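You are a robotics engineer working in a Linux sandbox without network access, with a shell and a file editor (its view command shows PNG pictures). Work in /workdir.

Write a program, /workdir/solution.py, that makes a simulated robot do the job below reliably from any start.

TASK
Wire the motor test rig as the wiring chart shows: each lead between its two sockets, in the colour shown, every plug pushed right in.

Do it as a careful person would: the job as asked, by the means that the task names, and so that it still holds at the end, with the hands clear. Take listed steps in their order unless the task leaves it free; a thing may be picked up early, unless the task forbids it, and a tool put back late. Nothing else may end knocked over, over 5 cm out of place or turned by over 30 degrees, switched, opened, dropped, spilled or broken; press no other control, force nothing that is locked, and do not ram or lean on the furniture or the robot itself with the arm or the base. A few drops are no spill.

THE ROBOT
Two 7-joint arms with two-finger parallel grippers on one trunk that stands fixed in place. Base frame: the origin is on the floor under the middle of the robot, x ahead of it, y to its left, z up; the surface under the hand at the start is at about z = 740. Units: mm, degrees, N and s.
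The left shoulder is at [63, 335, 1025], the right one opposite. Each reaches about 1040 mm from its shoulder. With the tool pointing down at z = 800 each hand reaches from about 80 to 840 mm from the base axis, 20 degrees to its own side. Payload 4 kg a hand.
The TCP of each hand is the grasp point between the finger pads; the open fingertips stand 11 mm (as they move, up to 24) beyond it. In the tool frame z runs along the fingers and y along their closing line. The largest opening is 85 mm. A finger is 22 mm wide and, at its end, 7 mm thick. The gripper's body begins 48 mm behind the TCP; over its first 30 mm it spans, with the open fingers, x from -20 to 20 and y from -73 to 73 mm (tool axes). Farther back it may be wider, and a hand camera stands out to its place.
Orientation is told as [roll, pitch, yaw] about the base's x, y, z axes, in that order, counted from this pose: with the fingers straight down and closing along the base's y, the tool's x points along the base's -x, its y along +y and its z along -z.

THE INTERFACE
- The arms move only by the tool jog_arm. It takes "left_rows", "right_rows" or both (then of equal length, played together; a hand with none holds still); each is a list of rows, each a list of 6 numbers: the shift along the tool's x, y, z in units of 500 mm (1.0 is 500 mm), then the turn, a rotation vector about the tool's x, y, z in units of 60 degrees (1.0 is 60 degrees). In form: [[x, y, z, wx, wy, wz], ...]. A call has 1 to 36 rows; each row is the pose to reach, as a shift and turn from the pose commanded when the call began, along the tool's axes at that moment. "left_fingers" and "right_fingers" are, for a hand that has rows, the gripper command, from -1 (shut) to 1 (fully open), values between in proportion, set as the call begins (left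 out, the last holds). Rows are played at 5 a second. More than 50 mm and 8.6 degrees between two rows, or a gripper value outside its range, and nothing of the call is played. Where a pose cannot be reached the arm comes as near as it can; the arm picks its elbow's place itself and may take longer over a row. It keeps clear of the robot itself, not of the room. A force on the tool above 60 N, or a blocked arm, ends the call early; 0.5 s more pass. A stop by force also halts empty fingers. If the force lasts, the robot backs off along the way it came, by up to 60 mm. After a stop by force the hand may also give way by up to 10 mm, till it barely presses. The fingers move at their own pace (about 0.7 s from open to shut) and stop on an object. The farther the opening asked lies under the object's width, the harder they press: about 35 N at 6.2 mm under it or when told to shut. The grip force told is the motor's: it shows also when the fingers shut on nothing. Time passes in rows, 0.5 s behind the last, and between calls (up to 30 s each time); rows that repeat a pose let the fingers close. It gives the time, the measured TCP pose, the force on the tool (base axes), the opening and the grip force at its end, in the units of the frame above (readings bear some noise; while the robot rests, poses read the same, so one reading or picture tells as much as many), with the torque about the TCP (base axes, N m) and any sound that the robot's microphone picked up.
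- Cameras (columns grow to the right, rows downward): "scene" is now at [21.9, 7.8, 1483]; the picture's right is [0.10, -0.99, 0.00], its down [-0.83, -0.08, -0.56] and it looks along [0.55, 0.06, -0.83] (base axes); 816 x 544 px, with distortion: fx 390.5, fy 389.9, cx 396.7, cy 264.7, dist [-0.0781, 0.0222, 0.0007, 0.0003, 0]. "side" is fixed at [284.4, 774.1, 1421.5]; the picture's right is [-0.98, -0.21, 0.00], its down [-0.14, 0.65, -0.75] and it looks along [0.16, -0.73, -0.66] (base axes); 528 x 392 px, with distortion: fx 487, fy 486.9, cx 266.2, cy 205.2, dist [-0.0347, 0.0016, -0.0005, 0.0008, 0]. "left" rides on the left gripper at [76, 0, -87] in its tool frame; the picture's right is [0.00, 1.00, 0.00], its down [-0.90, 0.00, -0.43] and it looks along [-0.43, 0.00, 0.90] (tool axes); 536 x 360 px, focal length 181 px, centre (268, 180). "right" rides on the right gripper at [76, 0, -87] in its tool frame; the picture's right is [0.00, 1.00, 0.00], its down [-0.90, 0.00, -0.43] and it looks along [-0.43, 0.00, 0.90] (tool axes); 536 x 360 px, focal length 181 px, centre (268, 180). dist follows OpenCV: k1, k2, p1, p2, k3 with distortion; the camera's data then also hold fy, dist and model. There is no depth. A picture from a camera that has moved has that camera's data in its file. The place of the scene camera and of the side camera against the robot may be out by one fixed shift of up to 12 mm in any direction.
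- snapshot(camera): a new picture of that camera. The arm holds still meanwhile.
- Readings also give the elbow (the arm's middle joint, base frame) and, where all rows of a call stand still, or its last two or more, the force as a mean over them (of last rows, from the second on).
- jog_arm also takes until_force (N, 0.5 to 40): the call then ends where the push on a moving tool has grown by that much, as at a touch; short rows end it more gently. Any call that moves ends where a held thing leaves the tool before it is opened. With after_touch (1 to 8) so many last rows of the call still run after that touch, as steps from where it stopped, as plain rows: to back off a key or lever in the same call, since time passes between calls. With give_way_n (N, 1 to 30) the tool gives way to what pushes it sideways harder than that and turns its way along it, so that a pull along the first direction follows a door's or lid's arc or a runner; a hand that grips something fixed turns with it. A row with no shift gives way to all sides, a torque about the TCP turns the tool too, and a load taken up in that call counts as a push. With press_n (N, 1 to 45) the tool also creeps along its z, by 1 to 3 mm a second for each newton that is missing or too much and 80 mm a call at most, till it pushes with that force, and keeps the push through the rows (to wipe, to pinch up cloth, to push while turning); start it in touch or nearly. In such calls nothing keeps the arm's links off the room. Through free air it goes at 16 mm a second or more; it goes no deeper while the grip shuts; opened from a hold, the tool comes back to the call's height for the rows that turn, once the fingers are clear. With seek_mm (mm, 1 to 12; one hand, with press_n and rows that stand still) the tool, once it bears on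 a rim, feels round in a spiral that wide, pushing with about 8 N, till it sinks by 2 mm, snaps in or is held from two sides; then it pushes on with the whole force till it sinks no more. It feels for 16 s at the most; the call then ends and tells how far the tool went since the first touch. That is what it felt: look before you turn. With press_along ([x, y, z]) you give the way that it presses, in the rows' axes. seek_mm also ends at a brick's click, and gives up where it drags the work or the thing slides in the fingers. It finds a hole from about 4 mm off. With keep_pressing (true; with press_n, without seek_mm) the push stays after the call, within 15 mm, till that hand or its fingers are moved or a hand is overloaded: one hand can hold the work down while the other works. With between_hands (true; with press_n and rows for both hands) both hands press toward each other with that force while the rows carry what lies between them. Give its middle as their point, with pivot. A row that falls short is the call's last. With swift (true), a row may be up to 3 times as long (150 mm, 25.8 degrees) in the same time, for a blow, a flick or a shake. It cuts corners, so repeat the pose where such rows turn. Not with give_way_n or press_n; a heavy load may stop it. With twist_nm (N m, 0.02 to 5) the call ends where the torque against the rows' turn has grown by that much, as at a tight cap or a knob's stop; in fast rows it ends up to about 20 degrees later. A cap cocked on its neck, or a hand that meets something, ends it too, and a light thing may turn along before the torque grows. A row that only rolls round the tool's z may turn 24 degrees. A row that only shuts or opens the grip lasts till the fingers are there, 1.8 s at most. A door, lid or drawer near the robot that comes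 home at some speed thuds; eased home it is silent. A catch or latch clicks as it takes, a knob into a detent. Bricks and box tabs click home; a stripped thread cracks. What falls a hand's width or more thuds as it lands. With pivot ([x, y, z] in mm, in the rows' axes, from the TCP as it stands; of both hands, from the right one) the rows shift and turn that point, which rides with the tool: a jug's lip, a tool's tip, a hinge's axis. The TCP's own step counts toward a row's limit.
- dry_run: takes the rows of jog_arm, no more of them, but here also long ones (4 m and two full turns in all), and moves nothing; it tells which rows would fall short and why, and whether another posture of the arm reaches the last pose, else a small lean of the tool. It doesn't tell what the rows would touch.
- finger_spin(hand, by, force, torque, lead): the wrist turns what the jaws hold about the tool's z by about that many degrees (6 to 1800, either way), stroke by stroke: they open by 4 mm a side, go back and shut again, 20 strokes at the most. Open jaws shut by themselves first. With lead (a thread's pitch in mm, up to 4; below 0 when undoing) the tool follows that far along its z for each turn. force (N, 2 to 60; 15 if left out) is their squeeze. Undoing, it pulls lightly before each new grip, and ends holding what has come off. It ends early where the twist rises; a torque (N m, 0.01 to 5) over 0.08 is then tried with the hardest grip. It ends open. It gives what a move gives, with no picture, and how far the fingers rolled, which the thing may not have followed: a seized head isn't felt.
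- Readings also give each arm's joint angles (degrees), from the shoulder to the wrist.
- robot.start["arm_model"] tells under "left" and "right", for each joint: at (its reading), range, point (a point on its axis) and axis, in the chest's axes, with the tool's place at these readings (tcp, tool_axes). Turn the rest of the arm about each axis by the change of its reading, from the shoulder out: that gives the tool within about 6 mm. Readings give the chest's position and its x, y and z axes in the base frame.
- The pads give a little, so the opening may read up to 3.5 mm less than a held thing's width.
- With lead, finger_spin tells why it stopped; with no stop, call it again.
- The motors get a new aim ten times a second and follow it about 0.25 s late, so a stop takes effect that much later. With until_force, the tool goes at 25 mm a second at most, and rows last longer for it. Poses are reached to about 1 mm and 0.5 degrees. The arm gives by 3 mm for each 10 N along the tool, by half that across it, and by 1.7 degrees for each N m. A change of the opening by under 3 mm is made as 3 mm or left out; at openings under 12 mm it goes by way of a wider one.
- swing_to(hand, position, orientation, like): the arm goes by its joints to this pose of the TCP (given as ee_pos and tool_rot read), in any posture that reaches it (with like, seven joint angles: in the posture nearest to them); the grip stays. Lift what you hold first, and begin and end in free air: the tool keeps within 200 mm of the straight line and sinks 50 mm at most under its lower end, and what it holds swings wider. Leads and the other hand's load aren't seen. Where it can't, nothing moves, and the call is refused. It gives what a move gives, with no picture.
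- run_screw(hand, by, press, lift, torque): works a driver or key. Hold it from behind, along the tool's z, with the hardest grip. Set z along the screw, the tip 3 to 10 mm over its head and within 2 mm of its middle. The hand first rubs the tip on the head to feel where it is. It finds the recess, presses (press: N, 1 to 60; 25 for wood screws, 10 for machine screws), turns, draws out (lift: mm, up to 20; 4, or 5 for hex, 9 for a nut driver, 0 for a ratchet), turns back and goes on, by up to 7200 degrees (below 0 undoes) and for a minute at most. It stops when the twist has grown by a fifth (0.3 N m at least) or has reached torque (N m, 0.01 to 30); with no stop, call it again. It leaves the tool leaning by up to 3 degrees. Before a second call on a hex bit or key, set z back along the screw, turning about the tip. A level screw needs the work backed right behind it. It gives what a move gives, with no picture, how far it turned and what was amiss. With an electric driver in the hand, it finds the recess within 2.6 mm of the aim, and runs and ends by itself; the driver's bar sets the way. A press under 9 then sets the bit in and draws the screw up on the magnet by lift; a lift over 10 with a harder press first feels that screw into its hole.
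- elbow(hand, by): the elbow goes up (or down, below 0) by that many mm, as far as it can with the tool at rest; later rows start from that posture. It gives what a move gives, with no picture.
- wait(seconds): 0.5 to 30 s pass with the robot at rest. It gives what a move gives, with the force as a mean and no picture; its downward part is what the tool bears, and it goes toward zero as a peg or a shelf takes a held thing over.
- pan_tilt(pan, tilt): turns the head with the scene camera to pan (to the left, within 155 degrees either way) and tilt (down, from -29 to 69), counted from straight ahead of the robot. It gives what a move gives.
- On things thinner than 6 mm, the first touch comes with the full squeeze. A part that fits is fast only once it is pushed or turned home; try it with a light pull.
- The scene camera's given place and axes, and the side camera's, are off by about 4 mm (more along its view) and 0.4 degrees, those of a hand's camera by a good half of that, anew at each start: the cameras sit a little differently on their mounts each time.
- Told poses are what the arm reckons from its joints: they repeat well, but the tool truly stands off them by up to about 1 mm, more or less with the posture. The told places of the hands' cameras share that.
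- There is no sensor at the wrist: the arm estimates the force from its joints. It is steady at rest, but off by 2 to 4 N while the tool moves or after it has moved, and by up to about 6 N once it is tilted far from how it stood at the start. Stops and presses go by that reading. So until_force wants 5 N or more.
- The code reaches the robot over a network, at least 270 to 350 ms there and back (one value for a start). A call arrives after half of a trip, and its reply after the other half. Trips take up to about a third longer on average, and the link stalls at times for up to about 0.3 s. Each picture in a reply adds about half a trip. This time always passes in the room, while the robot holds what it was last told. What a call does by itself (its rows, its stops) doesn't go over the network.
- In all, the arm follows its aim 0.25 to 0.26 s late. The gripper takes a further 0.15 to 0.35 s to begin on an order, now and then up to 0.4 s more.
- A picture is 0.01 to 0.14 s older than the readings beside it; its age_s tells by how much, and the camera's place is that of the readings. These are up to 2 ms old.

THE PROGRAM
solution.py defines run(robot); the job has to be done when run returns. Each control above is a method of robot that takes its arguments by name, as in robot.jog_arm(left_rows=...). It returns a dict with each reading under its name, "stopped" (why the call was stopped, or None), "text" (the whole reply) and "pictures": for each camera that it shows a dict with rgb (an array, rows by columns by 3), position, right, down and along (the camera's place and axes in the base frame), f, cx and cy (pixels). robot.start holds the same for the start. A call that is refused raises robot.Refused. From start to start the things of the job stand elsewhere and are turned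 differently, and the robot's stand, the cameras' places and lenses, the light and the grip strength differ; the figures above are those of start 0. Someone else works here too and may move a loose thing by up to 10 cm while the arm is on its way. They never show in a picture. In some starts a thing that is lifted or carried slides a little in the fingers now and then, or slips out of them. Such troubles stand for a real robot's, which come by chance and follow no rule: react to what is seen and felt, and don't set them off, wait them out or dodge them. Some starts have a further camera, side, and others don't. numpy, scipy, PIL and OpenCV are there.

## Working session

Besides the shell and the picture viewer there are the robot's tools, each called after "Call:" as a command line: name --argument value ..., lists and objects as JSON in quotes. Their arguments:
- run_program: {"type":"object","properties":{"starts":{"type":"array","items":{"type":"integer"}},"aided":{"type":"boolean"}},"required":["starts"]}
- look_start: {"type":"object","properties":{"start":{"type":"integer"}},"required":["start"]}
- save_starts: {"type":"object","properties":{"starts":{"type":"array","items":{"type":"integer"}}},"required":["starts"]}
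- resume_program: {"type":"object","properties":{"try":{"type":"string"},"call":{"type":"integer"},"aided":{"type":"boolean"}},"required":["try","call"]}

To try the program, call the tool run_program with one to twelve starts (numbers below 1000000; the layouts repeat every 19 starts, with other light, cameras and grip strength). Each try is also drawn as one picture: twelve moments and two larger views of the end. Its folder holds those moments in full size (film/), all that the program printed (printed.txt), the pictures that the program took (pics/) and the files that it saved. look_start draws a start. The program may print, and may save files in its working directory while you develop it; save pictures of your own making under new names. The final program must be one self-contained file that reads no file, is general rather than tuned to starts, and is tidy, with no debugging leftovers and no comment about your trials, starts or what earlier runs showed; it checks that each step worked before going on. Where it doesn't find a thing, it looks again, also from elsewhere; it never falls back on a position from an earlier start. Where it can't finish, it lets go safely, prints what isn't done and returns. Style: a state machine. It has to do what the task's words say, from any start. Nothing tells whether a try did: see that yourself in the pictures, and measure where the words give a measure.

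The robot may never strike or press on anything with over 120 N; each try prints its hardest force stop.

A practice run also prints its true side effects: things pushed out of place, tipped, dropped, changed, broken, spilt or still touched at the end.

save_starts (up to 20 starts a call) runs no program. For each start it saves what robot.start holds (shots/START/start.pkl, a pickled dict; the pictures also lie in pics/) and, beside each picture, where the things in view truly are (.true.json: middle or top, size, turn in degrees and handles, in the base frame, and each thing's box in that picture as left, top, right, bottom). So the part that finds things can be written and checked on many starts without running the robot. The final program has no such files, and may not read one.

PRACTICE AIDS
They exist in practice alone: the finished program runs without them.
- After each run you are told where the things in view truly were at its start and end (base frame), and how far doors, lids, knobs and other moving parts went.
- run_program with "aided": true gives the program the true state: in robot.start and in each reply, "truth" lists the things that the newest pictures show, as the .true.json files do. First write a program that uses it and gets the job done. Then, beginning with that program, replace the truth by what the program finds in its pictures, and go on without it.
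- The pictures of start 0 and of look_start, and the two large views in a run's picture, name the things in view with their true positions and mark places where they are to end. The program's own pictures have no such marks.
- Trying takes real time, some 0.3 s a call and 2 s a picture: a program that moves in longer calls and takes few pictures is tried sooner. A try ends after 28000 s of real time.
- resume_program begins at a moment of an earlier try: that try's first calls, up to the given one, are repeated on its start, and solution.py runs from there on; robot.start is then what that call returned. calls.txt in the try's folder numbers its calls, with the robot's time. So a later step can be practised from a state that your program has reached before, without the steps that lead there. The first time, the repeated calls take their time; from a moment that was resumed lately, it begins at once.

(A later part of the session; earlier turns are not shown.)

Call:
run_program --starts '[410,411,412,413,415,416,417,433,437,441,447,452]'

```text
start 410: the program ran to its end; ended at 652 s after 285 calls; force stops 0; side effects: none; picture: runs/036_start410/film.png
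truly, at the start (base frame, mm): yellow lead middle [496.0, 283.0, 748.0]; yellow plug middle [476.0, 180.0, 766.0], turned 90.0 degrees; yellow plug middle [516.0, 180.0, 766.0], turned 90.0 degrees; blue lead middle [576.0, 282.0, 748.0]; blue plug middle [556.0, 180.0, 766.0], turned 90.0 degrees; blue plug middle [596.0, 180.0, 766.0], turned 90.0 degrees; black lead middle [656.0, 283.0, 748.0]; black plug middle [636.0, 180.0, 766.0], turned 90.0 degrees; black plug middle [676.0, 180.0, 766.0], turned 90.0 degrees; red lead middle [736.0, 283.0, 748.0]; red plug middle [716.0, 180.0, 766.0], turned 90.0 degrees; red plug middle [756.0, 180.0, 766.0], turned 90.0 degrees; yellow lead middle [496.0, -273.0, 748.0]; yellow plug middle [476.0, -170.0, 766.0], turned -90.0 degrees; yellow plug middle [516.0, -170.0, 766.0], turned -90.0 degrees; blue lead middle [576.0, -273.0, 748.0]
truly, at the end (base frame, mm): yellow lead middle [478.0, 171.0, 762.0]; yellow plug middle [527.0, 109.0, 783.0], turned 156.0 degrees; yellow plug middle [579.0, 104.0, 783.0], turned 157.0 degrees; blue lead middle [518.0, 163.0, 781.0]; blue plug middle [523.0, 66.0, 783.0], turned 109.0 degrees; blue plug middle [574.0, 60.0, 783.0], turned 110.0 degrees; black lead middle [589.0, 162.0, 769.0]; black plug middle [622.0, 56.0, 783.0], turned 113.0 degrees; black plug middle [670.0, 95.0, 782.0], turned 117.0 degrees; red lead middle [657.0, 124.0, 783.0]; red plug middle [666.0, 51.0, 783.0], turned 110.0 degrees; red plug middle [661.0, 2.0, 783.0], turned 112.0 degrees; yellow lead middle [493.0, -157.0, 767.0]; yellow plug middle [507.0, -90.0, 783.0], turned -141.0 degrees; yellow plug middle [563.0, -51.0, 783.0], turned -139.0 degrees; blue lead middle [477.0, -157.0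, 766.0]
Done: every lead is wired.

start 411: the program ran to its end; ended at 606 s after 285 calls; force stops 0; side effects: none; picture: runs/036_start411/film.png
truly, at the start (base frame, mm): yellow lead middle [446.0, 283.0, 748.0]; yellow plug middle [426.0, 180.0, 766.0], turned 90.0 degrees; yellow plug middle [466.0, 180.0, 766.0], turned 90.0 degrees; blue lead middle [526.0, 283.0, 748.0]; blue plug middle [506.0, 180.0, 766.0], turned 90.0 degrees; blue plug middle [546.0, 180.0, 766.0], turned 90.0 degrees; black lead middle [606.0, 283.0, 748.0]; black plug middle [586.0, 180.0, 766.0], turned 90.0 degrees; black plug middle [626.0, 180.0, 766.0], turned 90.0 degrees; red lead middle [686.0, 283.0, 748.0]; red plug middle [666.0, 180.0, 766.0], turned 90.0 degrees; red plug middle [706.0, 180.0, 766.0], turned 90.0 degrees; yellow lead middle [446.0, -272.0, 748.0]; yellow plug middle [426.0, -170.0, 766.0], turned -90.0 degrees; yellow plug middle [466.0, -170.0, 766.0], turned -90.0 degrees; blue lead middle [526.0, -273.0, 748.0]
truly, at the end (base frame, mm): yellow lead middle [432.0, 166.0, 762.0]; yellow plug middle [485.0, 107.0, 783.0], turned 162.0 degrees; yellow plug middle [537.0, 107.0, 783.0], turned 154.0 degrees; blue lead middle [476.0, 162.0, 781.0]; blue plug middle [485.0, 63.0, 783.0], turned 115.0 degrees; blue plug middle [536.0, 63.0, 783.0], turned 112.0 degrees; black lead middle [540.0, 165.0, 769.0]; black plug middle [585.0, 63.0, 783.0], turned 119.0 degrees; black plug middle [629.0, 107.0, 782.0], turned 123.0 degrees; red lead middle [614.0, 135.0, 782.0]; red plug middle [628.0, 63.0, 783.0], turned 115.0 degrees; red plug middle [628.0, 13.0, 783.0], turned 112.0 degrees; yellow lead middle [450.0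, -145.0, 768.0]; yellow plug middle [484.0, -93.0, 783.0], turned -157.0 degrees; yellow plug middle [536.0, -49.0, 783.0], turned -137.0 degrees; blue lead middle [452.0, -157.0, 769.0]
Done: every lead is wired.

start 412: the program ran to its end; ended at 857 s after 386 calls; force stops 0; side effects: none; picture: runs/036_start412/film.png
truly, at the start (base frame, mm): yellow lead middle [446.0, 183.0, 748.0]; yellow plug middle [426.0, 80.0, 766.0], turned 90.0 degrees; yellow plug middle [466.0, 80.0, 766.0], turned 90.0 degrees; blue lead middle [526.0, 183.0, 748.0]; blue plug middle [506.0, 80.0, 766.0], turned 90.0 degrees; blue plug middle [546.0, 80.0, 766.0], turned 90.0 degrees; black lead middle [606.0, 183.0, 748.0]; black plug middle [586.0, 80.0, 766.0], turned 90.0 degrees; black plug middle [626.0, 80.0, 766.0], turned 90.0 degrees; red lead middle [686.0, 183.0, 748.0]; red plug middle [666.0, 80.0, 766.0], turned 90.0 degrees; red plug middle [706.0, 80.0, 766.0], turned 90.0 degrees; yellow lead middle [446.0, -372.0, 748.0]; yellow plug middle [426.0, -270.0, 766.0], turned -90.0 degrees; yellow plug middle [466.0, -270.0, 766.0], turned -90.0 degrees; blue lead middle [526.0, -373.0, 748.0]
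truly, at the end (base frame, mm): yellow lead middle [451.0, 66.0, 765.0]; yellow plug middle [496.0, -1.0, 783.0], turned 160.0 degrees; yellow plug middle [548.0, -2.0, 783.0], turned 161.0 degrees; blue lead middle [464.0, 40.0, 770.0]; blue plug middle [495.0, -45.0, 783.0], turned 116.0 degrees; blue plug middle [547.0, -46.0, 783.0], turned 119.0 degrees; black lead middle [551.0, 55.0, 770.0]; black plug middle [595.0, -46.0, 783.0], turned 124.0 degrees; black plug middle [640.0, -3.0, 782.0], turned 127.0 degrees; red lead middle [621.0, 26.0, 783.0]; red plug middle [639.0, -47.0, 783.0], turned 116.0 degrees; red plug middle [639.0, -97.0, 783.0], turned 112.0 degrees; yellow lead middle [456.0, -249.0, 766.0]; yellow plug middle [493.0, -201.0, 783.0], turned -165.0 degrees; yellow plug middle [546.0, -158.0, 783.0], turned -134.0 degrees; blue lead middle [458.0, -263.0, 767.0]
Not done: no plug is home in OUT

start 413: the program ran to its end; ended at 688 s after 296 calls; force stops 0; side effects: none; picture: runs/036_start413/film.png
truly, at the start (base frame, mm): yellow lead middle [446.0, 283.0, 748.0]; yellow plug middle [426.0, 180.0, 766.0], turned 90.0 degrees; yellow plug middle [466.0, 180.0, 766.0], turned 90.0 degrees; blue lead middle [526.0, 283.0, 748.0]; blue plug middle [506.0, 180.0, 766.0], turned 90.0 degrees; blue plug middle [546.0, 180.0, 766.0], turned 90.0 degrees; black lead middle [606.0, 283.0, 748.0]; black plug middle [586.0, 180.0, 766.0], turned 90.0 degrees; black plug middle [626.0, 180.0, 766.0], turned 90.0 degrees; red lead middle [686.0, 283.0, 748.0]; red plug middle [666.0, 180.0, 766.0], turned 90.0 degrees; red plug middle [706.0, 180.0, 766.0], turned 90.0 degrees; yellow lead middle [446.0,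 -272.0, 748.0]; yellow plug middle [426.0, -170.0, 766.0], turned -90.0 degrees; yellow plug middle [466.0, -170.0, 766.0], turned -90.0 degrees; blue lead middle [526.0, -273.0, 748.0]
truly, at the end (base frame, mm): yellow lead middle [426.0, 172.0, 761.0]; yellow plug middle [462.0, 95.0, 783.0], turned 142.0 degrees; yellow plug middle [514.0, 94.0, 782.0], turned 153.0 degrees; blue lead middle [447.0, 148.0, 779.0]; blue plug middle [461.0, 51.0, 783.0], turned 116.0 degrees; blue plug middle [513.0, 50.0, 783.0], turned 116.0 degrees; black lead middle [526.0, 156.0, 769.0]; black plug middle [561.0, 49.0, 783.0], turned 114.0 degrees; black plug middle [606.0, 92.0, 782.0], turned 113.0 degrees; red lead middle [595.0, 120.0, 782.0]; red plug middle [605.0, 48.0, 783.0], turned 113.0 degrees; red plug middle [604.0, -2.0, 783.0], turned 114.0 degrees; yellow lead middle [442.0, -170.0, 767.0]; yellow plug middle [457.0, -105.0, 783.0], turned -145.0 degrees; yellow plug middle [510.0, -62.0, 783.0], turned -133.0 degrees; blue lead middle [427.0, -170.0, 765.0]
Done: every lead is wired.

start 415: the program ran to its end; ended at 634 s after 284 calls; force stops 0; side effects: none; picture: runs/036_start415/film.png
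truly, at the start (base frame, mm): yellow lead middle [396.0, 333.0, 748.0]; yellow plug middle [376.0, 230.0, 766.0], turned 90.0 degrees; yellow plug middle [416.0, 230.0, 766.0], turned 90.0 degrees; blue lead middle [476.0, 333.0, 748.0]; blue plug middle [456.0, 230.0, 766.0], turned 90.0 degrees; blue plug middle [496.0, 230.0, 766.0], turned 90.0 degrees; black lead middle [556.0, 333.0, 748.0]; black plug middle [536.0, 230.0, 766.0], turned 90.0 degrees; black plug middle [576.0, 230.0, 766.0], turned 90.0 degrees; red lead middle [636.0, 333.0, 748.0]; red plug middle [616.0, 230.0, 766.0], turned 90.0 degrees; red plug middle [656.0, 230.0, 766.0], turned 90.0 degrees; yellow lead middle [396.0, -222.0, 748.0]; yellow plug middle [376.0, -120.0, 766.0], turned -90.0 degrees; yellow plug middle [416.0, -120.0, 766.0], turned -90.0 degrees; blue lead middle [476.0, -223.0, 748.0]
truly, at the end (base frame, mm): yellow lead middle [421.0, 232.0, 769.0]; yellow plug middle [466.0, 169.0, 783.0], turned 162.0 degrees; yellow plug middle [518.0, 163.0, 783.0], turned 162.0 degrees; blue lead middle [431.0, 209.0, 771.0]; blue plug middle [462.0, 125.0, 783.0], turned 124.0 degrees; blue plug middle [513.0, 120.0, 783.0], turned 125.0 degrees; black lead middle [519.0, 214.0, 769.0]; black plug middle [561.0, 114.0, 783.0], turned 126.0 degrees; black plug middle [610.0, 153.0, 783.0], turned 143.0 degrees; red lead middle [582.0, 182.0, 784.0]; red plug middle [605.0, 110.0, 783.0], turned 115.0 degrees; red plug middle [599.0, 60.0, 783.0], turned 110.0 degrees; yellow lead middle [407.0, -82.0, 770.0]; yellow plug middle [445.0, -30.0, 783.0], turned -156.0 degrees; yellow plug middle [501.0, 8.0, 783.0], turned -140.0 degrees; blue lead middle [406.0, -90.0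, 770.0]
Done: every lead is wired.

start 416: the program ran to its end; ended at 616 s after 284 calls; force stops 0; side effects: none; picture: runs/036_start416/film.png
truly, at the start (base frame, mm): yellow lead middle [446.0, 283.0, 748.0]; yellow plug middle [426.0, 180.0, 766.0], turned 90.0 degrees; yellow plug middle [466.0, 180.0, 766.0], turned 90.0 degrees; blue lead middle [526.0, 283.0, 748.0]; blue plug middle [506.0, 180.0, 766.0], turned 90.0 degrees; blue plug middle [546.0, 180.0, 766.0], turned 90.0 degrees; black lead middle [606.0, 283.0, 748.0]; black plug middle [586.0, 180.0, 766.0], turned 90.0 degrees; black plug middle [626.0, 180.0, 766.0], turned 90.0 degrees; red lead middle [686.0, 283.0, 748.0]; red plug middle [666.0, 180.0, 766.0], turned 90.0 degrees; red plug middle [706.0, 180.0, 766.0], turned 90.0 degrees; yellow lead middle [446.0, -272.0, 748.0]; yellow plug middle [426.0, -170.0, 766.0], turned -90.0 degrees; yellow plug middle [466.0, -170.0, 766.0], turned -90.0 degrees; blue lead middle [526.0, -273.0, 748.0]
truly, at the end (base frame, mm): yellow lead middle [418.0, 186.0, 761.0]; yellow plug middle [464.0, 117.0, 783.0], turned 152.0 degrees; yellow plug middle [516.0, 116.0, 783.0], turned 149.0 degrees; blue lead middle [452.0, 171.0, 783.0]; blue plug middle [463.0, 73.0, 783.0], turned 114.0 degrees; blue plug middle [515.0, 72.0, 783.0], turned 115.0 degrees; black lead middle [530.0, 180.0, 766.0]; black plug middle [563.0, 72.0, 783.0], turned 115.0 degrees; black plug middle [608.0, 115.0, 783.0], turned 114.0 degrees; red lead middle [597.0, 144.0, 782.0]; red plug middle [607.0, 71.0, 783.0], turned 114.0 degrees; red plug middle [606.0, 21.0, 783.0], turned 115.0 degrees; yellow lead middle [445.0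, -148.0, 769.0]; yellow plug middle [461.0, -83.0, 783.0], turned -142.0 degrees; yellow plug middle [513.0, -40.0, 783.0], turned -138.0 degrees; blue lead middle [433.0, -150.0, 768.0]
Done: every lead is wired.

start 417: the program ran to its end; ended at 655 s after 284 calls; force stops 0; side effects: none; picture: runs/036_start417/film.png
truly, at the start (base frame, mm): yellow lead middle [346.0, 183.0, 748.0]; yellow plug middle [326.0, 80.0, 766.0], turned 90.0 degrees; yellow plug middle [366.0, 80.0, 766.0], turned 90.0 degrees; blue lead middle [426.0, 183.0, 748.0]; blue plug middle [406.0, 80.0, 766.0], turned 90.0 degrees; blue plug middle [446.0, 80.0, 766.0], turned 90.0 degrees; black lead middle [506.0, 183.0, 748.0]; black plug middle [486.0, 80.0, 766.0], turned 90.0 degrees; black plug middle [526.0, 80.0, 766.0], turned 90.0 degrees; red lead middle [586.0, 183.0, 748.0]; red plug middle [566.0, 80.0, 766.0], turned 90.0 degrees; red plug middle [606.0, 80.0, 766.0], turned 90.0 degrees; yellow lead middle [346.0, -372.0, 748.0]; yellow plug middle [326.0, -270.0, 766.0], turned -90.0 degrees; yellow plug middle [366.0, -270.0, 766.0], turned -90.0 degrees; blue lead middle [426.0, -373.0, 748.0]
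truly, at the end (base frame, mm): yellow lead middle [335.0, 65.0, 762.0]; yellow plug middle [385.0, 3.0, 783.0], turned 159.0 degrees; yellow plug middle [437.0, 1.0, 782.0], turned 152.0 degrees; blue lead middle [377.0, 58.0, 782.0]; blue plug middle [383.0, -41.0, 783.0], turned 112.0 degrees; blue plug middle [435.0, -43.0, 783.0], turned 113.0 degrees; black lead middle [442.0, 59.0, 769.0]; black plug middle [483.0, -45.0, 783.0], turned 119.0 degrees; black plug middle [529.0, -2.0, 783.0], turned 121.0 degrees; red lead middle [513.0, 26.0, 782.0]; red plug middle [527.0, -46.0, 783.0], turned 114.0 degrees; red plug middle [525.0, -96.0, 783.0], turned 114.0 degrees; yellow lead middle [346.0, -253.0, 769.0]; yellow plug middle [377.0, -197.0, 783.0], turned -153.0 degrees; yellow plug middle [431.0, -155.0, 783.0], turned -134.0 degrees; blue lead middle [343.0, -260.0, 768.0]
Done: every lead is wired.

start 433: the program ran to its end; ended at 823 s after 359 calls; force stops 0; side effects: none; picture: runs/036_start433/film.png
truly, at the start (base frame, mm): yellow lead middle [446.0, 233.0, 748.0]; yellow plug middle [426.0, 130.0, 766.0], turned 90.0 degrees; yellow plug middle [466.0, 130.0, 766.0], turned 90.0 degrees; blue lead middle [526.0, 232.0, 748.0]; blue plug middle [506.0, 130.0, 766.0], turned 90.0 degrees; blue plug middle [546.0, 130.0, 766.0], turned 90.0 degrees; black lead middle [606.0, 233.0, 748.0]; black plug middle [586.0, 130.0, 766.0], turned 90.0 degrees; black plug middle [626.0, 130.0, 766.0], turned 90.0 degrees; red lead middle [642.0, 193.0, 755.0]; red plug middle [660.0, 105.0, 746.0], turned -120.0 degrees; red plug middle [706.0, 130.0, 766.0], turned 90.0 degrees; yellow lead middle [446.0, -323.0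, 748.0]; yellow plug middle [426.0, -220.0, 766.0], turned -90.0 degrees; yellow plug middle [466.0, -220.0, 766.0], turned -90.0 degrees; blue lead middle [526.0, -323.0, 748.0]
truly, at the end (base frame, mm): yellow lead middle [424.0, 111.0, 763.0]; yellow plug middle [469.0, 41.0, 783.0], turned 146.0 degrees; yellow plug middle [521.0, 41.0, 783.0], turned 149.0 degrees; blue lead middle [453.0, 93.0, 783.0]; blue plug middle [469.0, -3.0, 783.0], turned 117.0 degrees; blue plug middle [521.0, -3.0, 783.0], turned 115.0 degrees; black lead middle [530.0, 103.0, 770.0]; black plug middle [569.0, -2.0, 783.0], turned 117.0 degrees; black plug middle [613.0, 42.0, 782.0], turned 118.0 degrees; red lead middle [657.0, 38.0, 780.0]; red plug middle [613.0, -2.0, 783.0], turned 118.0 degrees; red plug middle [614.0, -52.0, 783.0], turned 108.0 degrees; yellow lead middle [441.0, -215.0, 766.0]; yellow plug middle [470.0, -159.0, 783.0], turned -155.0 degrees; yellow plug middle [522.0, -115.0, 783.0], turned -132.0 degrees; blue lead middle [439.0, -223.0, 766.0]
Done: every lead is wired.

start 437: the program ran to its end; ended at 678 s after 289 calls; force stops 0; side effects: none; picture: runs/036_start437/film.png
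truly, at the start (base frame, mm): yellow lead middle [396.0, 383.0, 748.0]; yellow plug middle [376.0, 280.0, 766.0], turned 90.0 degrees; yellow plug middle [416.0, 280.0, 766.0], turned 90.0 degrees; blue lead middle [476.0, 383.0, 748.0]; blue plug middle [456.0, 280.0, 766.0], turned 90.0 degrees; blue plug middle [496.0, 280.0, 766.0], turned 90.0 degrees; black lead middle [556.0, 383.0, 748.0]; black plug middle [536.0, 280.0, 766.0], turned 90.0 degrees; black plug middle [576.0, 280.0, 766.0], turned 90.0 degrees; red lead middle [636.0, 383.0, 748.0]; red plug middle [616.0, 280.0, 766.0], turned 90.0 degrees; red plug middle [656.0, 280.0, 766.0], turned 90.0 degrees; yellow lead middle [396.0, -172.0, 748.0]; yellow plug middle [376.0, -70.0, 766.0], turned -90.0 degrees; yellow plug middle [416.0, -70.0, 766.0], turned -90.0 degrees; blue lead middle [476.0, -173.0, 748.0]
truly, at the end (base frame, mm): yellow lead middle [419.0, 269.0, 771.0]; yellow plug middle [476.0, 216.0, 783.0], turned 165.0 degrees; yellow plug middle [527.0, 213.0, 783.0], turned 162.0 degrees; blue lead middle [428.0, 247.0, 772.0]; blue plug middle [473.0, 173.0, 783.0], turned 131.0 degrees; blue plug middle [525.0, 169.0, 783.0], turned 126.0 degrees; black lead middle [523.0, 259.0, 770.0]; black plug middle [573.0, 166.0, 783.0], turned 130.0 degrees; black plug middle [619.0, 207.0, 783.0], turned 149.0 degrees; red lead middle [597.0, 236.0, 782.0]; red plug middle [617.0, 164.0, 783.0], turned 120.0 degrees; red plug middle [613.0, 114.0, 783.0], turned 110.0 degrees; yellow lead middle [418.0, -28.0, 768.0]; yellow plug middle [463.0, 17.0, 783.0], turned -165.0 degrees; yellow plug middle [518.0, 58.0, 783.0], turned -137.0 degrees; blue lead middle [417.0, -36.0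, 768.0]
Done: every lead is wired.

start 441: the program ran to its end; ended at 670 s after 285 calls; force stops 0; side effects: none; picture: runs/036_start441/film.png
truly, at the start (base frame, mm): yellow lead middle [496.0, 283.0, 748.0]; yellow plug middle [476.0, 180.0, 766.0], turned 90.0 degrees; yellow plug middle [516.0, 180.0, 766.0], turned 90.0 degrees; blue lead middle [576.0, 282.0, 748.0]; blue plug middle [556.0, 180.0, 766.0], turned 90.0 degrees; blue plug middle [596.0, 180.0, 766.0], turned 90.0 degrees; black lead middle [656.0, 283.0, 748.0]; black plug middle [636.0, 180.0, 766.0], turned 90.0 degrees; black plug middle [676.0, 180.0, 766.0], turned 90.0 degrees; red lead middle [736.0, 283.0, 748.0]; red plug middle [716.0, 180.0, 766.0], turned 90.0 degrees; red plug middle [756.0, 180.0, 766.0], turned 90.0 degrees; yellow lead middle [496.0, -273.0, 748.0]; yellow plug middle [476.0, -170.0, 766.0], turned -90.0 degrees; yellow plug middle [516.0, -170.0, 766.0], turned -90.0 degrees; blue lead middle [576.0, -273.0, 748.0]
truly, at the end (base frame, mm): yellow lead middle [507.0, 163.0, 763.0]; yellow plug middle [563.0, 110.0, 783.0], turned 169.0 degrees; yellow plug middle [615.0, 107.0, 783.0], turned 160.0 degrees; blue lead middle [540.0, 158.0, 779.0]; blue plug middle [560.0, 66.0, 783.0], turned 121.0 degrees; blue plug middle [612.0, 63.0, 783.0], turned 124.0 degrees; black lead middle [615.0, 160.0, 769.0]; black plug middle [660.0, 60.0, 783.0], turned 128.0 degrees; black plug middle [706.0, 101.0, 783.0], turned 138.0 degrees; red lead middle [685.0, 130.0, 782.0]; red plug middle [703.0, 57.0, 783.0], turned 114.0 degrees; red plug middle [700.0, 7.0, 783.0], turned 110.0 degrees; yellow lead middle [510.0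, -138.0, 769.0]; yellow plug middle [550.0, -89.0, 783.0], turned -162.0 degrees; yellow plug middle [604.0, -49.0, 783.0], turned -138.0 degrees; blue lead middle [509.0, -148.0, 769.0]
Done: every lead is wired.

start 447: the program ran to its end; ended at 641 s after 287 calls; force stops 0; side effects: none; picture: runs/036_start447/film.png
truly, at the start (base frame, mm): yellow lead middle [496.0, 283.0, 748.0]; yellow plug middle [476.0, 180.0, 766.0], turned 90.0 degrees; yellow plug middle [516.0, 180.0, 766.0], turned 90.0 degrees; blue lead middle [576.0, 282.0, 748.0]; blue plug middle [556.0, 180.0, 766.0], turned 90.0 degrees; blue plug middle [596.0, 180.0, 766.0], turned 90.0 degrees; black lead middle [656.0, 283.0, 748.0]; black plug middle [636.0, 180.0, 766.0], turned 90.0 degrees; black plug middle [676.0, 180.0, 766.0], turned 90.0 degrees; red lead middle [736.0, 283.0, 748.0]; red plug middle [716.0, 180.0, 766.0], turned 90.0 degrees; red plug middle [756.0, 180.0, 766.0], turned 90.0 degrees; yellow lead middle [496.0, -273.0, 748.0]; yellow plug middle [476.0, -170.0, 766.0], turned -90.0 degrees; yellow plug middle [516.0, -170.0, 766.0], turned -90.0 degrees; blue lead middle [576.0, -273.0, 748.0]
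truly, at the end (base frame, mm): yellow lead middle [515.0, 147.0, 766.0]; yellow plug middle [578.0, 103.0, 783.0], turned 165.0 degrees; yellow plug middle [630.0, 100.0, 782.0], turned 164.0 degrees; blue lead middle [539.0, 142.0, 781.0]; blue plug middle [575.0, 59.0, 783.0], turned 129.0 degrees; blue plug middle [627.0, 56.0, 783.0], turned 132.0 degrees; black lead middle [621.0, 139.0, 784.0]; black plug middle [675.0, 53.0, 783.0], turned 130.0 degrees; black plug middle [722.0, 94.0, 783.0], turned 152.0 degrees; red lead middle [694.0, 122.0, 784.0]; red plug middle [719.0, 50.0, 783.0], turned 122.0 degrees; red plug middle [716.0, 0.0, 783.0], turned 113.0 degrees; yellow lead middle [520.0, -139.0, 768.0]; yellow plug middle [566.0, -97.0, 783.0], turned -170.0 degrees; yellow plug middle [621.0, -56.0, 783.0], turned -136.0 degrees; blue lead middle [516.0, -146.0, 767.0]
Done: every lead is wired.

start 452: the program ran to its end; ended at 923 s after 415 calls; force stops 1, the hardest at 60 N; side effects: none; picture: runs/036_start452/film.png
truly, at the start (base frame, mm): yellow lead middle [446.0, 233.0, 748.0]; yellow plug middle [426.0, 130.0, 766.0], turned 90.0 degrees; yellow plug middle [466.0, 130.0, 766.0], turned 90.0 degrees; blue lead middle [526.0, 233.0, 748.0]; blue plug middle [506.0, 130.0, 766.0], turned 90.0 degrees; blue plug middle [546.0, 130.0, 766.0], turned 90.0 degrees; black lead middle [606.0, 233.0, 748.0]; black plug middle [586.0, 130.0, 766.0], turned 90.0 degrees; black plug middle [626.0, 130.0, 766.0], turned 90.0 degrees; red lead middle [642.0, 193.0, 755.0]; red plug middle [660.0, 106.0, 746.0], turned -120.0 degrees; red plug middle [706.0, 130.0, 766.0], turned 90.0 degrees; yellow lead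 middle [446.0, -322.0, 748.0]; yellow plug middle [426.0, -220.0, 766.0], turned -90.0 degrees; yellow plug middle [466.0, -220.0, 766.0], turned -90.0 degrees; blue lead middle [526.0, -323.0, 748.0]
truly, at the end (base frame, mm): yellow lead middle [424.0, 111.0, 763.0]; yellow plug middle [469.0, 41.0, 783.0], turned 146.0 degrees; yellow plug middle [521.0, 41.0, 783.0], turned 151.0 degrees; blue lead middle [452.0, 93.0, 783.0]; blue plug middle [470.0, -3.0, 783.0], turned 116.0 degrees; blue plug middle [522.0, -3.0, 783.0], turned 118.0 degrees; black lead middle [531.0, 104.0, 770.0]; black plug middle [570.0, -2.0, 783.0], turned 117.0 degrees; black plug middle [613.0, 42.0, 783.0], turned 117.0 degrees; red lead middle [656.0, 35.0, 775.0]; red plug middle [614.0, -2.0, 783.0], turned 122.0 degrees; red plug middle [614.0, -52.0, 783.0], turned 119.0 degrees; yellow lead middle [442.0, -215.0, 766.0]; yellow plug middle [470.0, -159.0, 783.0], turned -154.0 degrees; yellow plug middle [522.0, -115.0, 783.0], turned -131.0 degrees; blue lead middle [438.0, -222.0, 766.0]
Done: every lead is wired.
```

View /workdir/runs/036_start412/film.png

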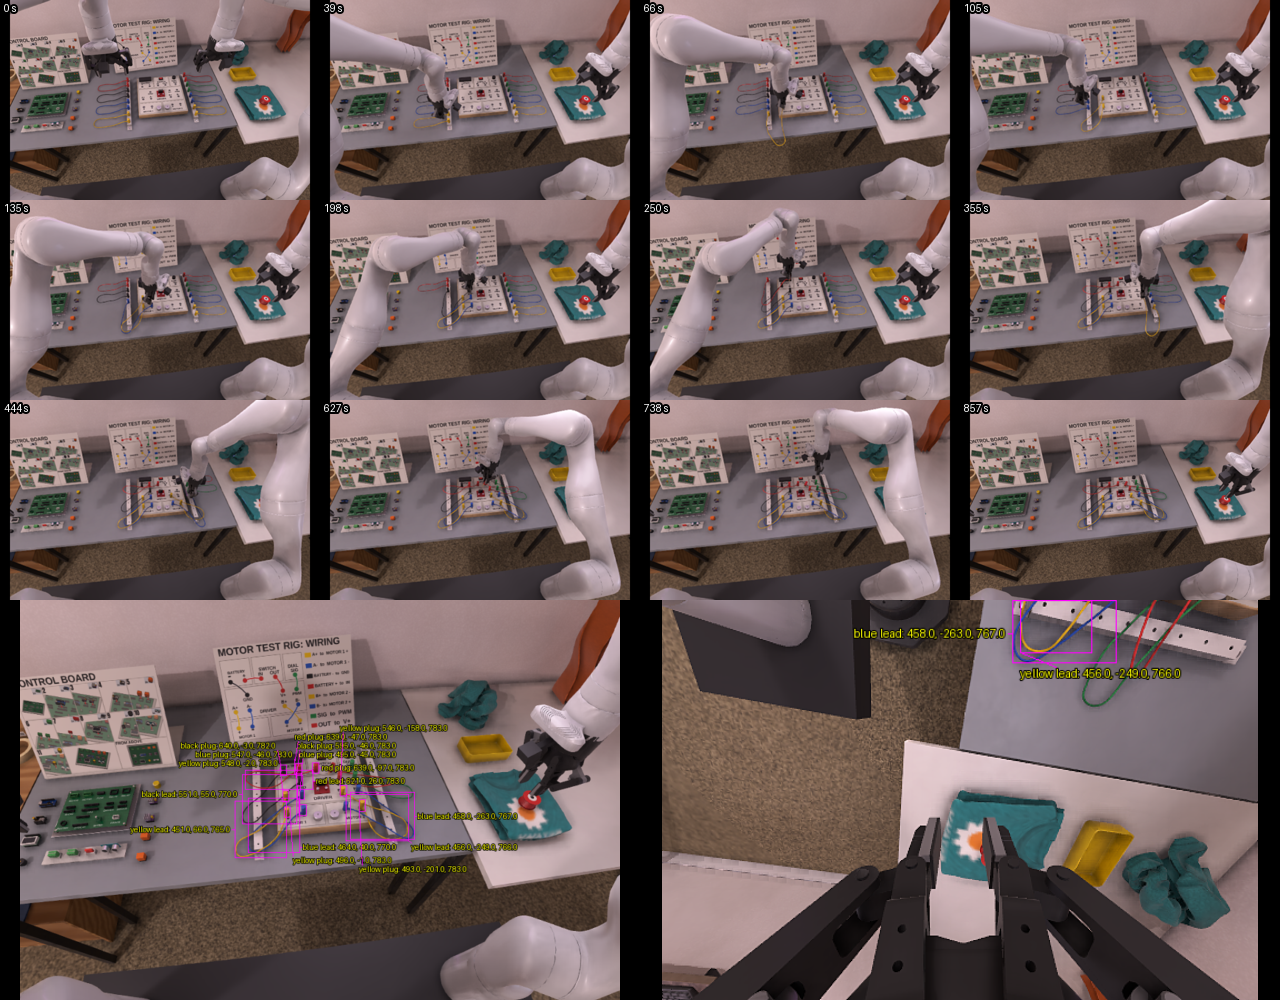

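```bash
cd /workdir && cat runs/036_start412/printed.txt; cat mk.sh; ls src; wc -l src/*; cat pv.py; cat pseq.py; cat verify.py; ls runs/036_start412 runs/036_start412/pics | head -150
```

```text
Not done: no plug is home in OUT
#!/bin/bash
cd /workdir/src; P="a_head.py b_view.py c_board.py c2_chart.py d_plugs.py d2_held.py d2_lying.py e_hand.py"
cat $P > ../lib.py; cat $P h_main.py > ../full.py
if [ "$1" == final ]; then grep -v '#D$' ../full.py > ../solution.py; else cat ../full.py "$@" > ../solution.py; fi
a_head.py
b_view.py
c2_chart.py
c_board.py
d2_held.py
d2_lying.py
d_plugs.py
dev.py
drop.py
e_hand.py
h_main.py
short.py
short2.py
v1_main.py
v2_main.py
x1.py
x2.py
x3.py
  102 src/a_head.py
   99 src/b_view.py
  100 src/c2_chart.py
  119 src/c_board.py
   83 src/d2_held.py
   79 src/d2_lying.py
   86 src/d_plugs.py
   29 src/dev.py
   21 src/drop.py
  160 src/e_hand.py
  733 src/h_main.py
    8 src/short.py
    6 src/short2.py
   55 src/v1_main.py
   92 src/v2_main.py
    8 src/x1.py
   13 src/x2.py
    6 src/x3.py
 1799 total
import sys,glob,cv2,numpy as np
from common import sheet
ims=[]
for a in sys.argv[3:]:
    f=glob.glob(f'runs/{sys.argv[1]}/pics/{int(a):03d}_*.png')[0]; im=cv2.imread(f)[20:290,88:448,::-1]
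    im=np.clip(im*min(1.8,235/np.percentile(im,99)),0,255).astype(np.uint8); im=cv2.resize(im,None,fx=5/6,fy=5/6,interpolation=cv2.INTER_AREA); cv2.putText(im,a,(4,16),0,.55,(0,255,255),2); ims.append(im)
sheet(ims,int(sys.argv[2]))
import sys,glob,json,numpy as np
run=sys.argv[1]; out=[]
for f in sorted(glob.glob(f'runs/{run}/pics/*.json')):
    n=f.split('/')[-1][:-5]
    if n.startswith('000') or (len(sys.argv)>2 and sys.argv[2] not in n): continue
    p=json.load(open(f)); out.append('%s:%d,%d,%d'%(n[:3]+n[4],*p['position']))
print(' '.join(out))
import sys,glob,json,cv2,numpy as np
from lib import *
from common import sheet
def load(f):
    p=json.load(open(f[:-4]+'.json')); p['rgb']=cv2.imread(f)[...,::-1].copy(); return p
def check(run):
    fs=sorted(f for f in glob.glob(f'runs/{run}/pics/*.png') if not f.split('/')[-1].startswith('000'))
    for f in [f for f in fs if 'scene' in f]:
        scene=View(load(f)); board,_=search_board(scene,Board(575,0,774,0),330,30)
        chart=search_chart(scene,board); wires=chart and read_chart(scene,chart)
        if wires: break
    card=scene.sample(scene.rgb,chart.place(level_grid((125,-85,),(125,-125),0,-1.25)[...,:2]))
    colour={n:w[0] for w in wires for n in w[1:]}
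    out={}; top=np.zeros((168,200,3)); 
    for hand,side in (('left',1),('right',-1)):
        hs=[f for f in fs if hand in f]
        views=[View(load(f)) for f in hs[:4]]; rings=[]; b=board
        free=[n for n in SOCKETS if side==1 or SOCKETS[n][1]<0]
        for v in views:
            g,_=search_board(v,b,*((12,1.5) if any(rings) else (110,9))); found=find_rings(v,g,free)
            if len(found)>=3: b=fit_board(v,found,g,True)
            rings.append(find_rings(v,b,free))
        mount,b=calibrate(views,rings,b); white=paper_white(views[0],b,rings[0])
        if side==1:
            first=[f for f in fs if 'right' in f][0]
            blocks=[[f for f in hs if f<first][-4:],hs[-4:]]
        last=[View(load(f),mount,white) for f in hs[-4:]]
        for n in SOCKETS:
            if SOCKETS[n][1]*side>0:
                foot=b.socket(n); vs=[v for v in last if v.shows(foot) and v.shows(foot+32*UP)]
                g=np.stack(np.meshgrid(np.arange(-2,2.1,.5),np.arange(-2,2.1,.5),np.arange(-4,10.1,.5),indexing='ij'),-1).reshape(-1,3)
                sc=np.mean([body_score(v,v.likeness(colour[n]),foot+g,band=1.0) for v in vs],0)
                w=np.clip(sc-sc.max()+0.02,0,None); out[n]=((w@g/w.sum())[2],sc.max())
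        grid=b.place(level_grid((125,-85),(125,-125),0,-1.25)[...,:2])+30*UP
        dist=np.array([np.linalg.norm((grid-v.position)[...,:2],axis=-1)+1e3*~v.shows(grid) for v in last])
        ims=np.array([v.sample(v.rgb,grid)/white*215 for v in last])
        im=np.take_along_axis(ims,dist.argmin(0)[None,...,None],0)[0]
        half=slice(0,104) if side==1 else slice(104,200); top[:,half]=im[:,half]
    h=np.array([v[0] for v in out.values()]); s=np.array([v[1] for v in out.values()])
    print(run,'rise mm',h.round(1).tolist(),'min score %.2f'%s.min(),flush=True)
    card=card*230/np.percentile(card,90)
    im=np.clip(np.hstack([card,top]),0,255).astype(np.uint8).copy(); cv2.putText(im,run[9:],(85,160),0,.5,(255,0,255),2)
    return im
if __name__=='__main__':
    sheet([check(d[5:]) for d in sorted(glob.glob('runs/'+sys.argv[1]+'*'))],3)
runs/036_start412:
calls.txt
film
film.png
pics
printed.txt
solution.py

runs/036_start412/pics:
000_left.json
000_left.png
000_right.json
000_right.png
000_scene.json
000_scene.png
000_side.json
000_side.png
007_scene.json
007_scene.png
010_left.json
010_left.png
012_left.json
012_left.png
015_left.json
015_left.png
017_left.json
017_left.png
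018_left.json
018_left.png
021_left.json
021_left.png
028_left.json
028_left.png
030_left.json
030_left.png
041_left.json
041_left.png
048_left.json
048_left.png
050_left.json
050_left.png
061_left.json
061_left.png
068_left.json
068_left.png
070_left.json
070_left.png
080_left.json
080_left.png
087_left.json
087_left.png
089_left.json
089_left.png
098_left.json
098_left.png
105_left.json
105_left.png
107_left.json
107_left.png
116_left.json
116_left.png
122_left.json
122_left.png
125_left.json
125_left.png
134_left.json
134_left.png
140_left.json
140_left.png
142_left.json
142_left.png
151_left.json
151_left.png
157_left.json
157_left.png
159_left.json
159_left.png
168_left.json
168_left.png
170_left.json
170_left.png
172_left.json
172_left.png
174_left.json
174_left.png
180_right.json
180_right.png
182_right.json
182_right.png
184_right.json
184_right.png
186_right.json
186_right.png
187_right.json
187_right.png
190_right.json
190_right.png
196_right.json
196_right.png
198_right.json
198_right.png
206_right.json
206_right.png
212_right.json
212_right.png
214_right.json
214_right.png
223_right.json
223_right.png
229_right.json
229_right.png
231_right.json
231_right.png
239_right.json
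239_right.png
245_right.json
245_right.png
247_right.json
247_right.png
256_right.json
256_right.png
261_right.json
261_right.png
263_right.json
263_right.png
272_right.json
272_right.png
277_right.json
277_right.png
279_right.json
279_right.png
288_right.json
288_right.png
294_right.json
294_right.png
296_right.json
296_right.png
304_right.json
304_right.png
310_right.json
310_right.png
312_right.json
312_right.png
318_right.json
318_right.png
320_right.json
320_right.png
332_right.json
332_right.png
334_right.json
```

```bash
cd /workdir && python pseq.py 036_start412 right; sed -n 285,390p runs/036_start412/calls.txt | cut -c1-170
```

```text
180r:523,-182,990 182r:527,-100,972 184r:579,-57,937 186r:569,-197,991 187r:569,-197,991 190r:397,-217,926 196r:507,-126,956 198r:507,-126,923 206r:437,-217,926 212r:509,-93,957 214r:506,-93,923 223r:478,-218,926 229r:459,-92,956 231r:458,-91,922 239r:517,-217,926 245r:508,-136,955 247r:507,-137,923 256r:558,-218,926 261r:564,-133,956 263r:563,-133,922 272r:597,-218,926 277r:601,-138,955 279r:599,-139,923 288r:637,-217,925 294r:559,-93,956 296r:558,-92,923 304r:677,-217,926 310r:603,-74,955 312r:603,-77,921 318r:597,-74,944 320r:614,-94,937 332r:595,-141,930 334r:685,-141,931 339r:595,-140,931 342r:685,-141,930 347r:595,-140,931 349r:685,-140,930 354r:595,-140,930 356r:684,-141,930 362r:595,-140,930 364r:685,-140,929 369r:595,-140,930 371r:685,-140,930 376r:595,-141,930 379r:684,-140,930 384r:596,-141,930 386r:684,-141,930 391r:595,-140,931 393r:685,-141,930 399r:594,-140,930 401r:685,-141,930 406r:595,-140,930 408r:685,-140,930 413r:595,-141,929 415r:686,-140,931 421r:594,-141,930 423r:685,-141,930 428r:488,-146,931 430r:568,-146,929 432r:648,-148,931 434r:638,-87,931
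285 641.2 s jog_arm
286 644.5 s jog_arm
287 644.8 s snapshot
288 647.2 s jog_arm
289 647.5 s snapshot
290 650.5 s jog_arm
291 655.0 s jog_arm
292 656.6 s jog_arm
293 659.6 s jog_arm
294 659.9 s snapshot
295 662.2 s jog_arm
296 662.6 s snapshot
297 665.6 s jog_arm
298 670.0 s jog_arm
299 671.6 s jog_arm
300 674.6 s jog_arm
301 674.9 s snapshot
302 677.3 s jog_arm
303 677.6 s snapshot
304 680.6 s jog_arm
305 685.0 s jog_arm
306 686.6 s jog_arm
307 690.0 s jog_arm
308 690.3 s snapshot
309 692.7 s jog_arm
310 693.0 s snapshot
311 696.1 s jog_arm
312 700.5 s jog_arm
313 702.1 s jog_arm
314 705.3 s jog_arm
315 705.6 s snapshot
316 708.0 s jog_arm
317 708.3 s snapshot
318 711.3 s jog_arm
319 715.7 s jog_arm
320 717.4 s jog_arm
321 720.5 s jog_arm
322 720.9 s snapshot
323 723.2 s jog_arm
324 723.6 s snapshot
325 726.5 s jog_arm
326 731.0 s jog_arm
327 732.6 s jog_arm
328 735.6 s jog_arm
329 735.9 s snapshot
330 738.3 s jog_arm
331 738.6 s snapshot
332 741.6 s jog_arm
333 746.0 s jog_arm
334 747.6 s jog_arm
335 750.9 s jog_arm
336 751.2 s snapshot
337 753.6 s jog_arm
338 753.9 s snapshot
339 756.9 s jog_arm
340 761.2 s jog_arm
341 762.9 s jog_arm
342 765.9 s jog_arm
343 766.2 s snapshot
344 768.6 s jog_arm
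345 768.9 s snapshot
346 771.9 s jog_arm
347 776.3 s jog_arm
348 777.9 s jog_arm
349 781.1 s jog_arm
350 781.4 s snapshot
351 783.8 s jog_arm
352 784.1 s snapshot
353 787.1 s jog_arm
354 791.5 s jog_arm
355 793.2 s jog_arm
356 796.5 s jog_arm
357 796.7 s snapshot
358 799.1 s jog_arm
359 799.4 s snapshot
360 802.5 s jog_arm
361 806.9 s jog_arm
362 808.5 s jog_arm
363 811.8 s jog_arm
364 812.1 s snapshot
365 814.4 s jog_arm
366 814.7 s snapshot
367 817.7 s jog_arm
368 821.9 s jog_arm
369 823.6 s jog_arm
370 826.8 s jog_arm
371 827.1 s snapshot
372 829.5 s jog_arm
373 829.8 s snapshot
374 832.8 s jog_arm
375 837.2 s jog_arm
376 838.8 s jog_arm
377 841.9 s jog_arm
378 842.2 s snapshot
379 844.6 s jog_arm
380 844.9 s snapshot
381 847.2 s jog_arm
382 847.5 s snapshot
383 849.7 s jog_arm
384 850.0 s snapshot
385 855.4 s jog_arm
386 856.5 s swing_to
```

```bash
cd /workdir && cat src/a_head.py src/e_hand.py
```

```text
"""Wire the motor test rig as its wiring chart shows.

Lengths are mm, angles degrees, and places are in the robot's base frame unless said otherwise.
"""
from itertools import product

import cv2
import numpy as np
from scipy import ndimage
from scipy.optimize import least_squares
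from scipy.spatial.transform import Rotation

# The rig's board: sockets as (away from the user, to the left), from the middle of the driver's row.
SOCKETS = {
    "BATTERY -": (92, 100), "BATTERY +": (92, 56), "IN": (92, 6), "OUT": (92, -38), "SIG": (92, -100),
    "GND": (48, 56), "V+": (48, -56), "PWM": (48, -100),
    "A+": (0, 100), "A-": (0, 56), "B+": (0, -56), "B-": (0, -100),
    "MOTOR 1 +": (-52, 100), "MOTOR 1 -": (-52, 56), "MOTOR 2 +": (-52, -56), "MOTOR 2 -": (-52, -100),
}
# The grey rings round them belong to a print that is a little smaller than the board.
RINGS = {name: 0.985 * np.array(at) + (0.3, 0.0) for name, at in SOCKETS.items()}
DRIVER = (27.0, 0.0)            # middle of the red driver module
RING_RADIUS = 6.9
BOARD_HEIGHT = 34.0
BOARD_SPAN = (-100, 160, -130, 130)
PARTS = (                       # what stands on the board: its span, its height, and the colour of its body
    ((-78, -54, -31, 31), 27, None), ((5, 51, -23, 23), 12, "red"), ((31, 47, -13, 13), 22, "black"),
    ((129, 155, 38, 118), 18, "black"), ((126, 158, -36, 4), 25, "red"), ((126, 150, -109, -85), 17, "black"),
)
TABLE_HEIGHT = 740.0            # roughly; the survey measures it
WORK_AREA, WORK_REACH = (575.0, 0.0), 330.0     # the part of the table that is searched for the board

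# The chart: how it leans back, and the size and height (along the card) of its drawing of the board.
CHART_LEAN, CHART_SCALE, CHART_RISE = 30.0, 0.995, 107.5

# The racks and the plugs.
RACK_HEIGHT, RACK_WIDTH, RACK_PITCH, RACK_SLOTS = 18.0, 20.0, 40.0, 8
PLUG_RADIUS, BODY_LENGTH, PIN_LENGTH = 6.5, 32.0, 15.0
CORD_HEIGHT = 8.0               # where the cord leaves the body, above its foot
CORD_LENGTH = 390.0
COLOURS = ("yellow", "blue", "green", "red", "black")

# The gripper.
PAD_POINT = 13.5                # where a plug's axis crosses the pads, beyond the TCP
GRIP_HEIGHT = 23.0              # and how far that lies above the foot of its body
GRIP_OPENING = 27.0
CAMERA_OFFSET = 76.0            # of a hand's camera, along the tool's x
WRIST_LENGTH = 309.5
ARM_REACH = 280.0, 712.0        # between which the wrist is at ease, from the shoulder

# The work.
HEAD_POSES = (None, dict(pan=8, tilt=50), dict(pan=-10, tilt=45), dict(pan=20, tilt=58), dict(pan=0, tilt=38))
SURVEY_POSES = (((40, 120, 130), 30, 0, 0), ((10, 30, 90), 45, 20, 0), ((30, 40, 80), 70, 0, 20),
                ((20, 175, 130), 90, 0, 0))     # (from the board, yaw, pitch, roll) for the left hand
RACK_SPOTS = (20, 170), (-30, 120), (60, 200)                   # to look down on, in the board's frame
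INSPECTION_SPOTS = (-60, 45), (20, 45), (100, 45), (90, -15)
CARRY_HEIGHT = 44.0             # of a carried plug's tip over the board
CORD_SWEEP = 30.0               # cords are led so much more toward the user than to their slot, past the waiting plugs
CORD_WAYS = (115, 133), (115, 168)      # but within these bearings, from an inner socket and from one at the edge
CORD_PULL = 8.0                 # N, at which a cord counts as caught
SLANT = 60.0                    # between the fingers and a plug that is taken up to be stood in the rack
LAY_WAY = 25.0                  # a plug is laid down with its pin ahead and this much outward
HAUL_PITCH = -50.0              # of a hand that holds a lead high up
UPRIGHT_SCORE = 0.3             # the least score of a standing plug
LOOSE_SCORE = 0.7               # and of a lying one, its pin included
MAX_TRIES, MAX_MISHAPS = 14, 6  # for one plug, and refused calls in all

UP = np.array([0.0, 0.0, 1.0])
TOOL_DOWN = np.diag([-1.0, 1.0, -1.0])


def unit(v):
    return np.asarray(v, float) / np.linalg.norm(v, axis=-1, keepdims=True)


def heading(angle):
    """The level unit vector at this angle from the base's x."""
    a = np.radians(angle)
    return np.stack([np.cos(a), np.sin(a), np.zeros_like(a)], -1)


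def bearing(v):
    return float(np.degrees(np.arctan2(v[1], v[0])))


def wrap(angle):
    return (angle + 180.0) % 360.0 - 180.0


def turn(axis, angle):
    return Rotation.from_rotvec(np.asarray(axis, float) * angle, degrees=True).as_matrix()


def tool_axes(yaw, pitch=0.0, roll=0.0):
    """The tool's axes as columns. A positive pitch lifts the camera's side away from the table."""
    return Rotation.from_euler("xyz", [roll, pitch, yaw], degrees=True).as_matrix() @ TOOL_DOWN


def ramp(x, low, high):
    return np.clip((x - low) / (high - low), 0.0, 1.0)


# ---------------------------------------------------------------------------------------- the arms

def finger_reach(opening):
    """How far the fingertips stand beyond the TCP."""
    return 23.0 - 12.0 * (opening / 85.0) ** 2.4


def hand_shape(opening):
    """Points on the fingers, their links, the camera and the gripper's body, in the tool's frame."""
    half, tip = opening / 2, finger_reach(opening)
    edge = [(half, tip), (half + 7, tip), (half + 13, tip - 10), (half + 14, tip - 39), (half + 22, tip - 42),
            (half + 31, tip - 45), (half * 0.8 + 39, -34), (half * 0.6 + 47, -47), (half * 0.3 + 58, -60), (68, -73)]
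    points = [(x, y, z) for y, z in edge for x in (-11.5, 0, 11.5)]
    points += [(x, y, z) for x, z in ((20, -52), (66, -95), (80, -89), (92, -85), (103, -105), (-45, -85), (-56, -85))
               for y in (6, 19)]
    return np.array([(x, side * y, z) for x, y, z in points for side in (1, -1)])


class Hand:
    """One arm with its gripper and camera."""

    def __init__(self, robot, name):
        self.robot, self.name = robot, name
        self.side = 1 if name == "left" else -1
        self.shoulder = np.array([63.0, 335.0 * self.side, 1025.0])
        self.mount, self.white = np.zeros(6), None
        self.misses = []            # how far from the aim plugs went home, in the tool's axes
        self.popped = False         # whether a plug was heard to leave its socket
        self.shut = False           # whether the fingers were last told to shut
        self.fell_short = False     # whether a pose was out of reach since the arm was last parked
        self.reply = robot.start

    @property
    def position(self):
        return np.array(self.reply[self.name + "_ee_pos"], float)

    @property
    def axes(self):
        roll, pitch, yaw = self.reply[self.name + "_tool_rot"]
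        return tool_axes(yaw, pitch, roll)

    @property
    def pose(self):
        return self.position, self.axes

    @property
    def opening(self):
        return self.reply[self.name + "_opening"]

    @property
    def holding(self):
        return self.shut and self.opening > 8

    @property
    def joints(self):
        return self.reply[self.name + "_joint angles"]

    @property
    def cramped(self):
        """Whether the arm has drifted into a poor posture, as with its wrist bent the other way."""
        return self.fell_short or self.joints[5] < 10

    @property
    def bias(self):
        return np.median([np.zeros(3)] + self.misses, axis=0)

    def wound(self, place, yaw):
        """How far the last joint is wound up with this yaw: it is at its ends near 0 and 360."""
        return (self.side * (yaw - bearing(place - self.shoulder))) % 360

    def stretch(self, place, axes):
        """How much too far from the shoulder the wrist would be, or too near to it."""
        distance = np.linalg.norm(place - WRIST_LENGTH * axes[:, 2] - self.shoulder, axis=-1)
        return np.maximum(distance - ARM_REACH[1], ARM_REACH[0] - distance)

    def within_reach(self, place, axes):
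        """The place, shifted on its level toward the shoulder or away from it as far as needed."""
        wrist = place - WRIST_LENGTH * axes[:, 2] - self.shoulder
        near, far = np.sqrt(np.maximum(np.square(ARM_REACH) - wrist[2] ** 2, 0))
        distance = np.linalg.norm(wrist[:2])
        return place + (np.clip(distance, near, far) - distance) * heading(bearing(wrist))

    def row_to(self, place, axes):
        origin, frame = self.pose
        angle = Rotation.from_matrix(frame.T @ axes).as_rotvec(degrees=True)
        return [float(v) for v in np.r_[frame.T @ (place - origin) / 500, angle / 60]]

    def jog(self, poses, opening=None, **options):
        """Play the poses as the rows of one call. True unless it ended early."""
        if opening is not None:
            self.shut = opening == 0
            options[self.name + "_fingers"] = float(np.clip(opening / 42.5 - 1, -1, 1))
        options[self.name + "_rows"] = [self.row_to(*pose) for pose in poses]
        self.reply = self.robot.jog_arm(**options)
        self.popped |= self.heard("pop")
        short = "out of reach" in self.reply["text"]
        self.fell_short |= short
        return not (short or self.reply["stopped"])

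    def move(self, *goals, step=35.0, **options):
        """Go straight from goal to goal, each a place or (place, axes), and come to rest. True if it got there."""
        p0, r0 = self.pose
        poses = []
        for goal in goals:
            p1, r1 = goal if isinstance(goal, tuple) else (goal, r0)
            swing = Rotation.from_matrix(r0.T @ r1).as_rotvec(degrees=True)
            count = int(np.ceil(max(np.linalg.norm(p1 - p0) / step, np.linalg.norm(swing) / 7.0, 1e-6)))
            poses += [(p0 + (p1 - p0) * k / count, r0 @ turn(swing, k / count)) for k in range(1, count + 1)]
            p0, r0 = poses[-1]
        for part in (poses[k:k + 20] for k in range(0, len(poses), 20)):
            if not self.jog(part + part[-1:] * 2, **options):
                break
        near = np.linalg.norm(self.position - p0) < 6 and np.abs(self.axes - r0).max() < 0.08
        return near and not self.reply["stopped"]

    def travel(self, place, axes, height, **options):
        """Go to the pose at no less than this height, round the way that the last joint allows."""
        start, now = self.pose
        angles = [Rotation.from_matrix(r @ TOOL_DOWN).as_euler("xyz", degrees=True) for r in (now, axes)]
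        winding = 180 - self.joints[6]
        winding += wrap(self.wound(start, angles[0][2]) - winding)
        angles[0][2] = bearing(start - self.shoulder) + self.side * winding
        angles[1][2] = bearing(place - self.shoulder) + self.side * self.wound(place, angles[1][2])
        ends = [np.r_[p[:2], max(p[2], height)] for p in (start, place)]
        legs = int(abs(angles[1][2] - angles[0][2]) // 60) + 1
        goals = []
        for share in np.linspace(0, 1, legs + 1):
            roll, pitch, yaw = angles[0] + share * (angles[1] - angles[0])
            attitude = tool_axes(yaw, pitch, roll)
            goals.append((self.within_reach(ends[0] + share * (ends[1] - ends[0]), attitude), attitude))
        return self.move(*goals, (np.array(place, float), axes), **options)

    def rise(self, by, **options):
        return self.move(self.position + by * UP, **options)

    def park(self):
        """Go out of the scene camera's view, into a posture that leaves every joint room."""
        place, yaw = [350.0, 480.0 * self.side, 1030.0], 80.0 * self.side
        self.travel(np.array(place), tool_axes(yaw), 1000)
        try:
            self.reply = self.robot.swing_to(hand=self.name, position=place, orientation=[0.0, 0.0, yaw],
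                                             like=[-27.0, 5.0, 0.0, 105.0, 0.0, 70.0, 127.0])
        except self.robot.Refused:
            pass
        self.fell_short = False

    def grip(self, opening):
        self.jog([self.pose], opening)

    def press(self, force, rows=2, **options):
        """Push straight down."""
        self.jog([self.pose] * rows, press_n=force, press_along=[float(v) for v in -self.axes[2]], **options)

    def heard(self, sound):
        return any(line.startswith("heard") and sound in line for line in self.reply["text"].splitlines())

    def look(self):
        return View(self.robot.snapshot(camera=self.name)["pictures"][self.name], self.mount, self.white)
```

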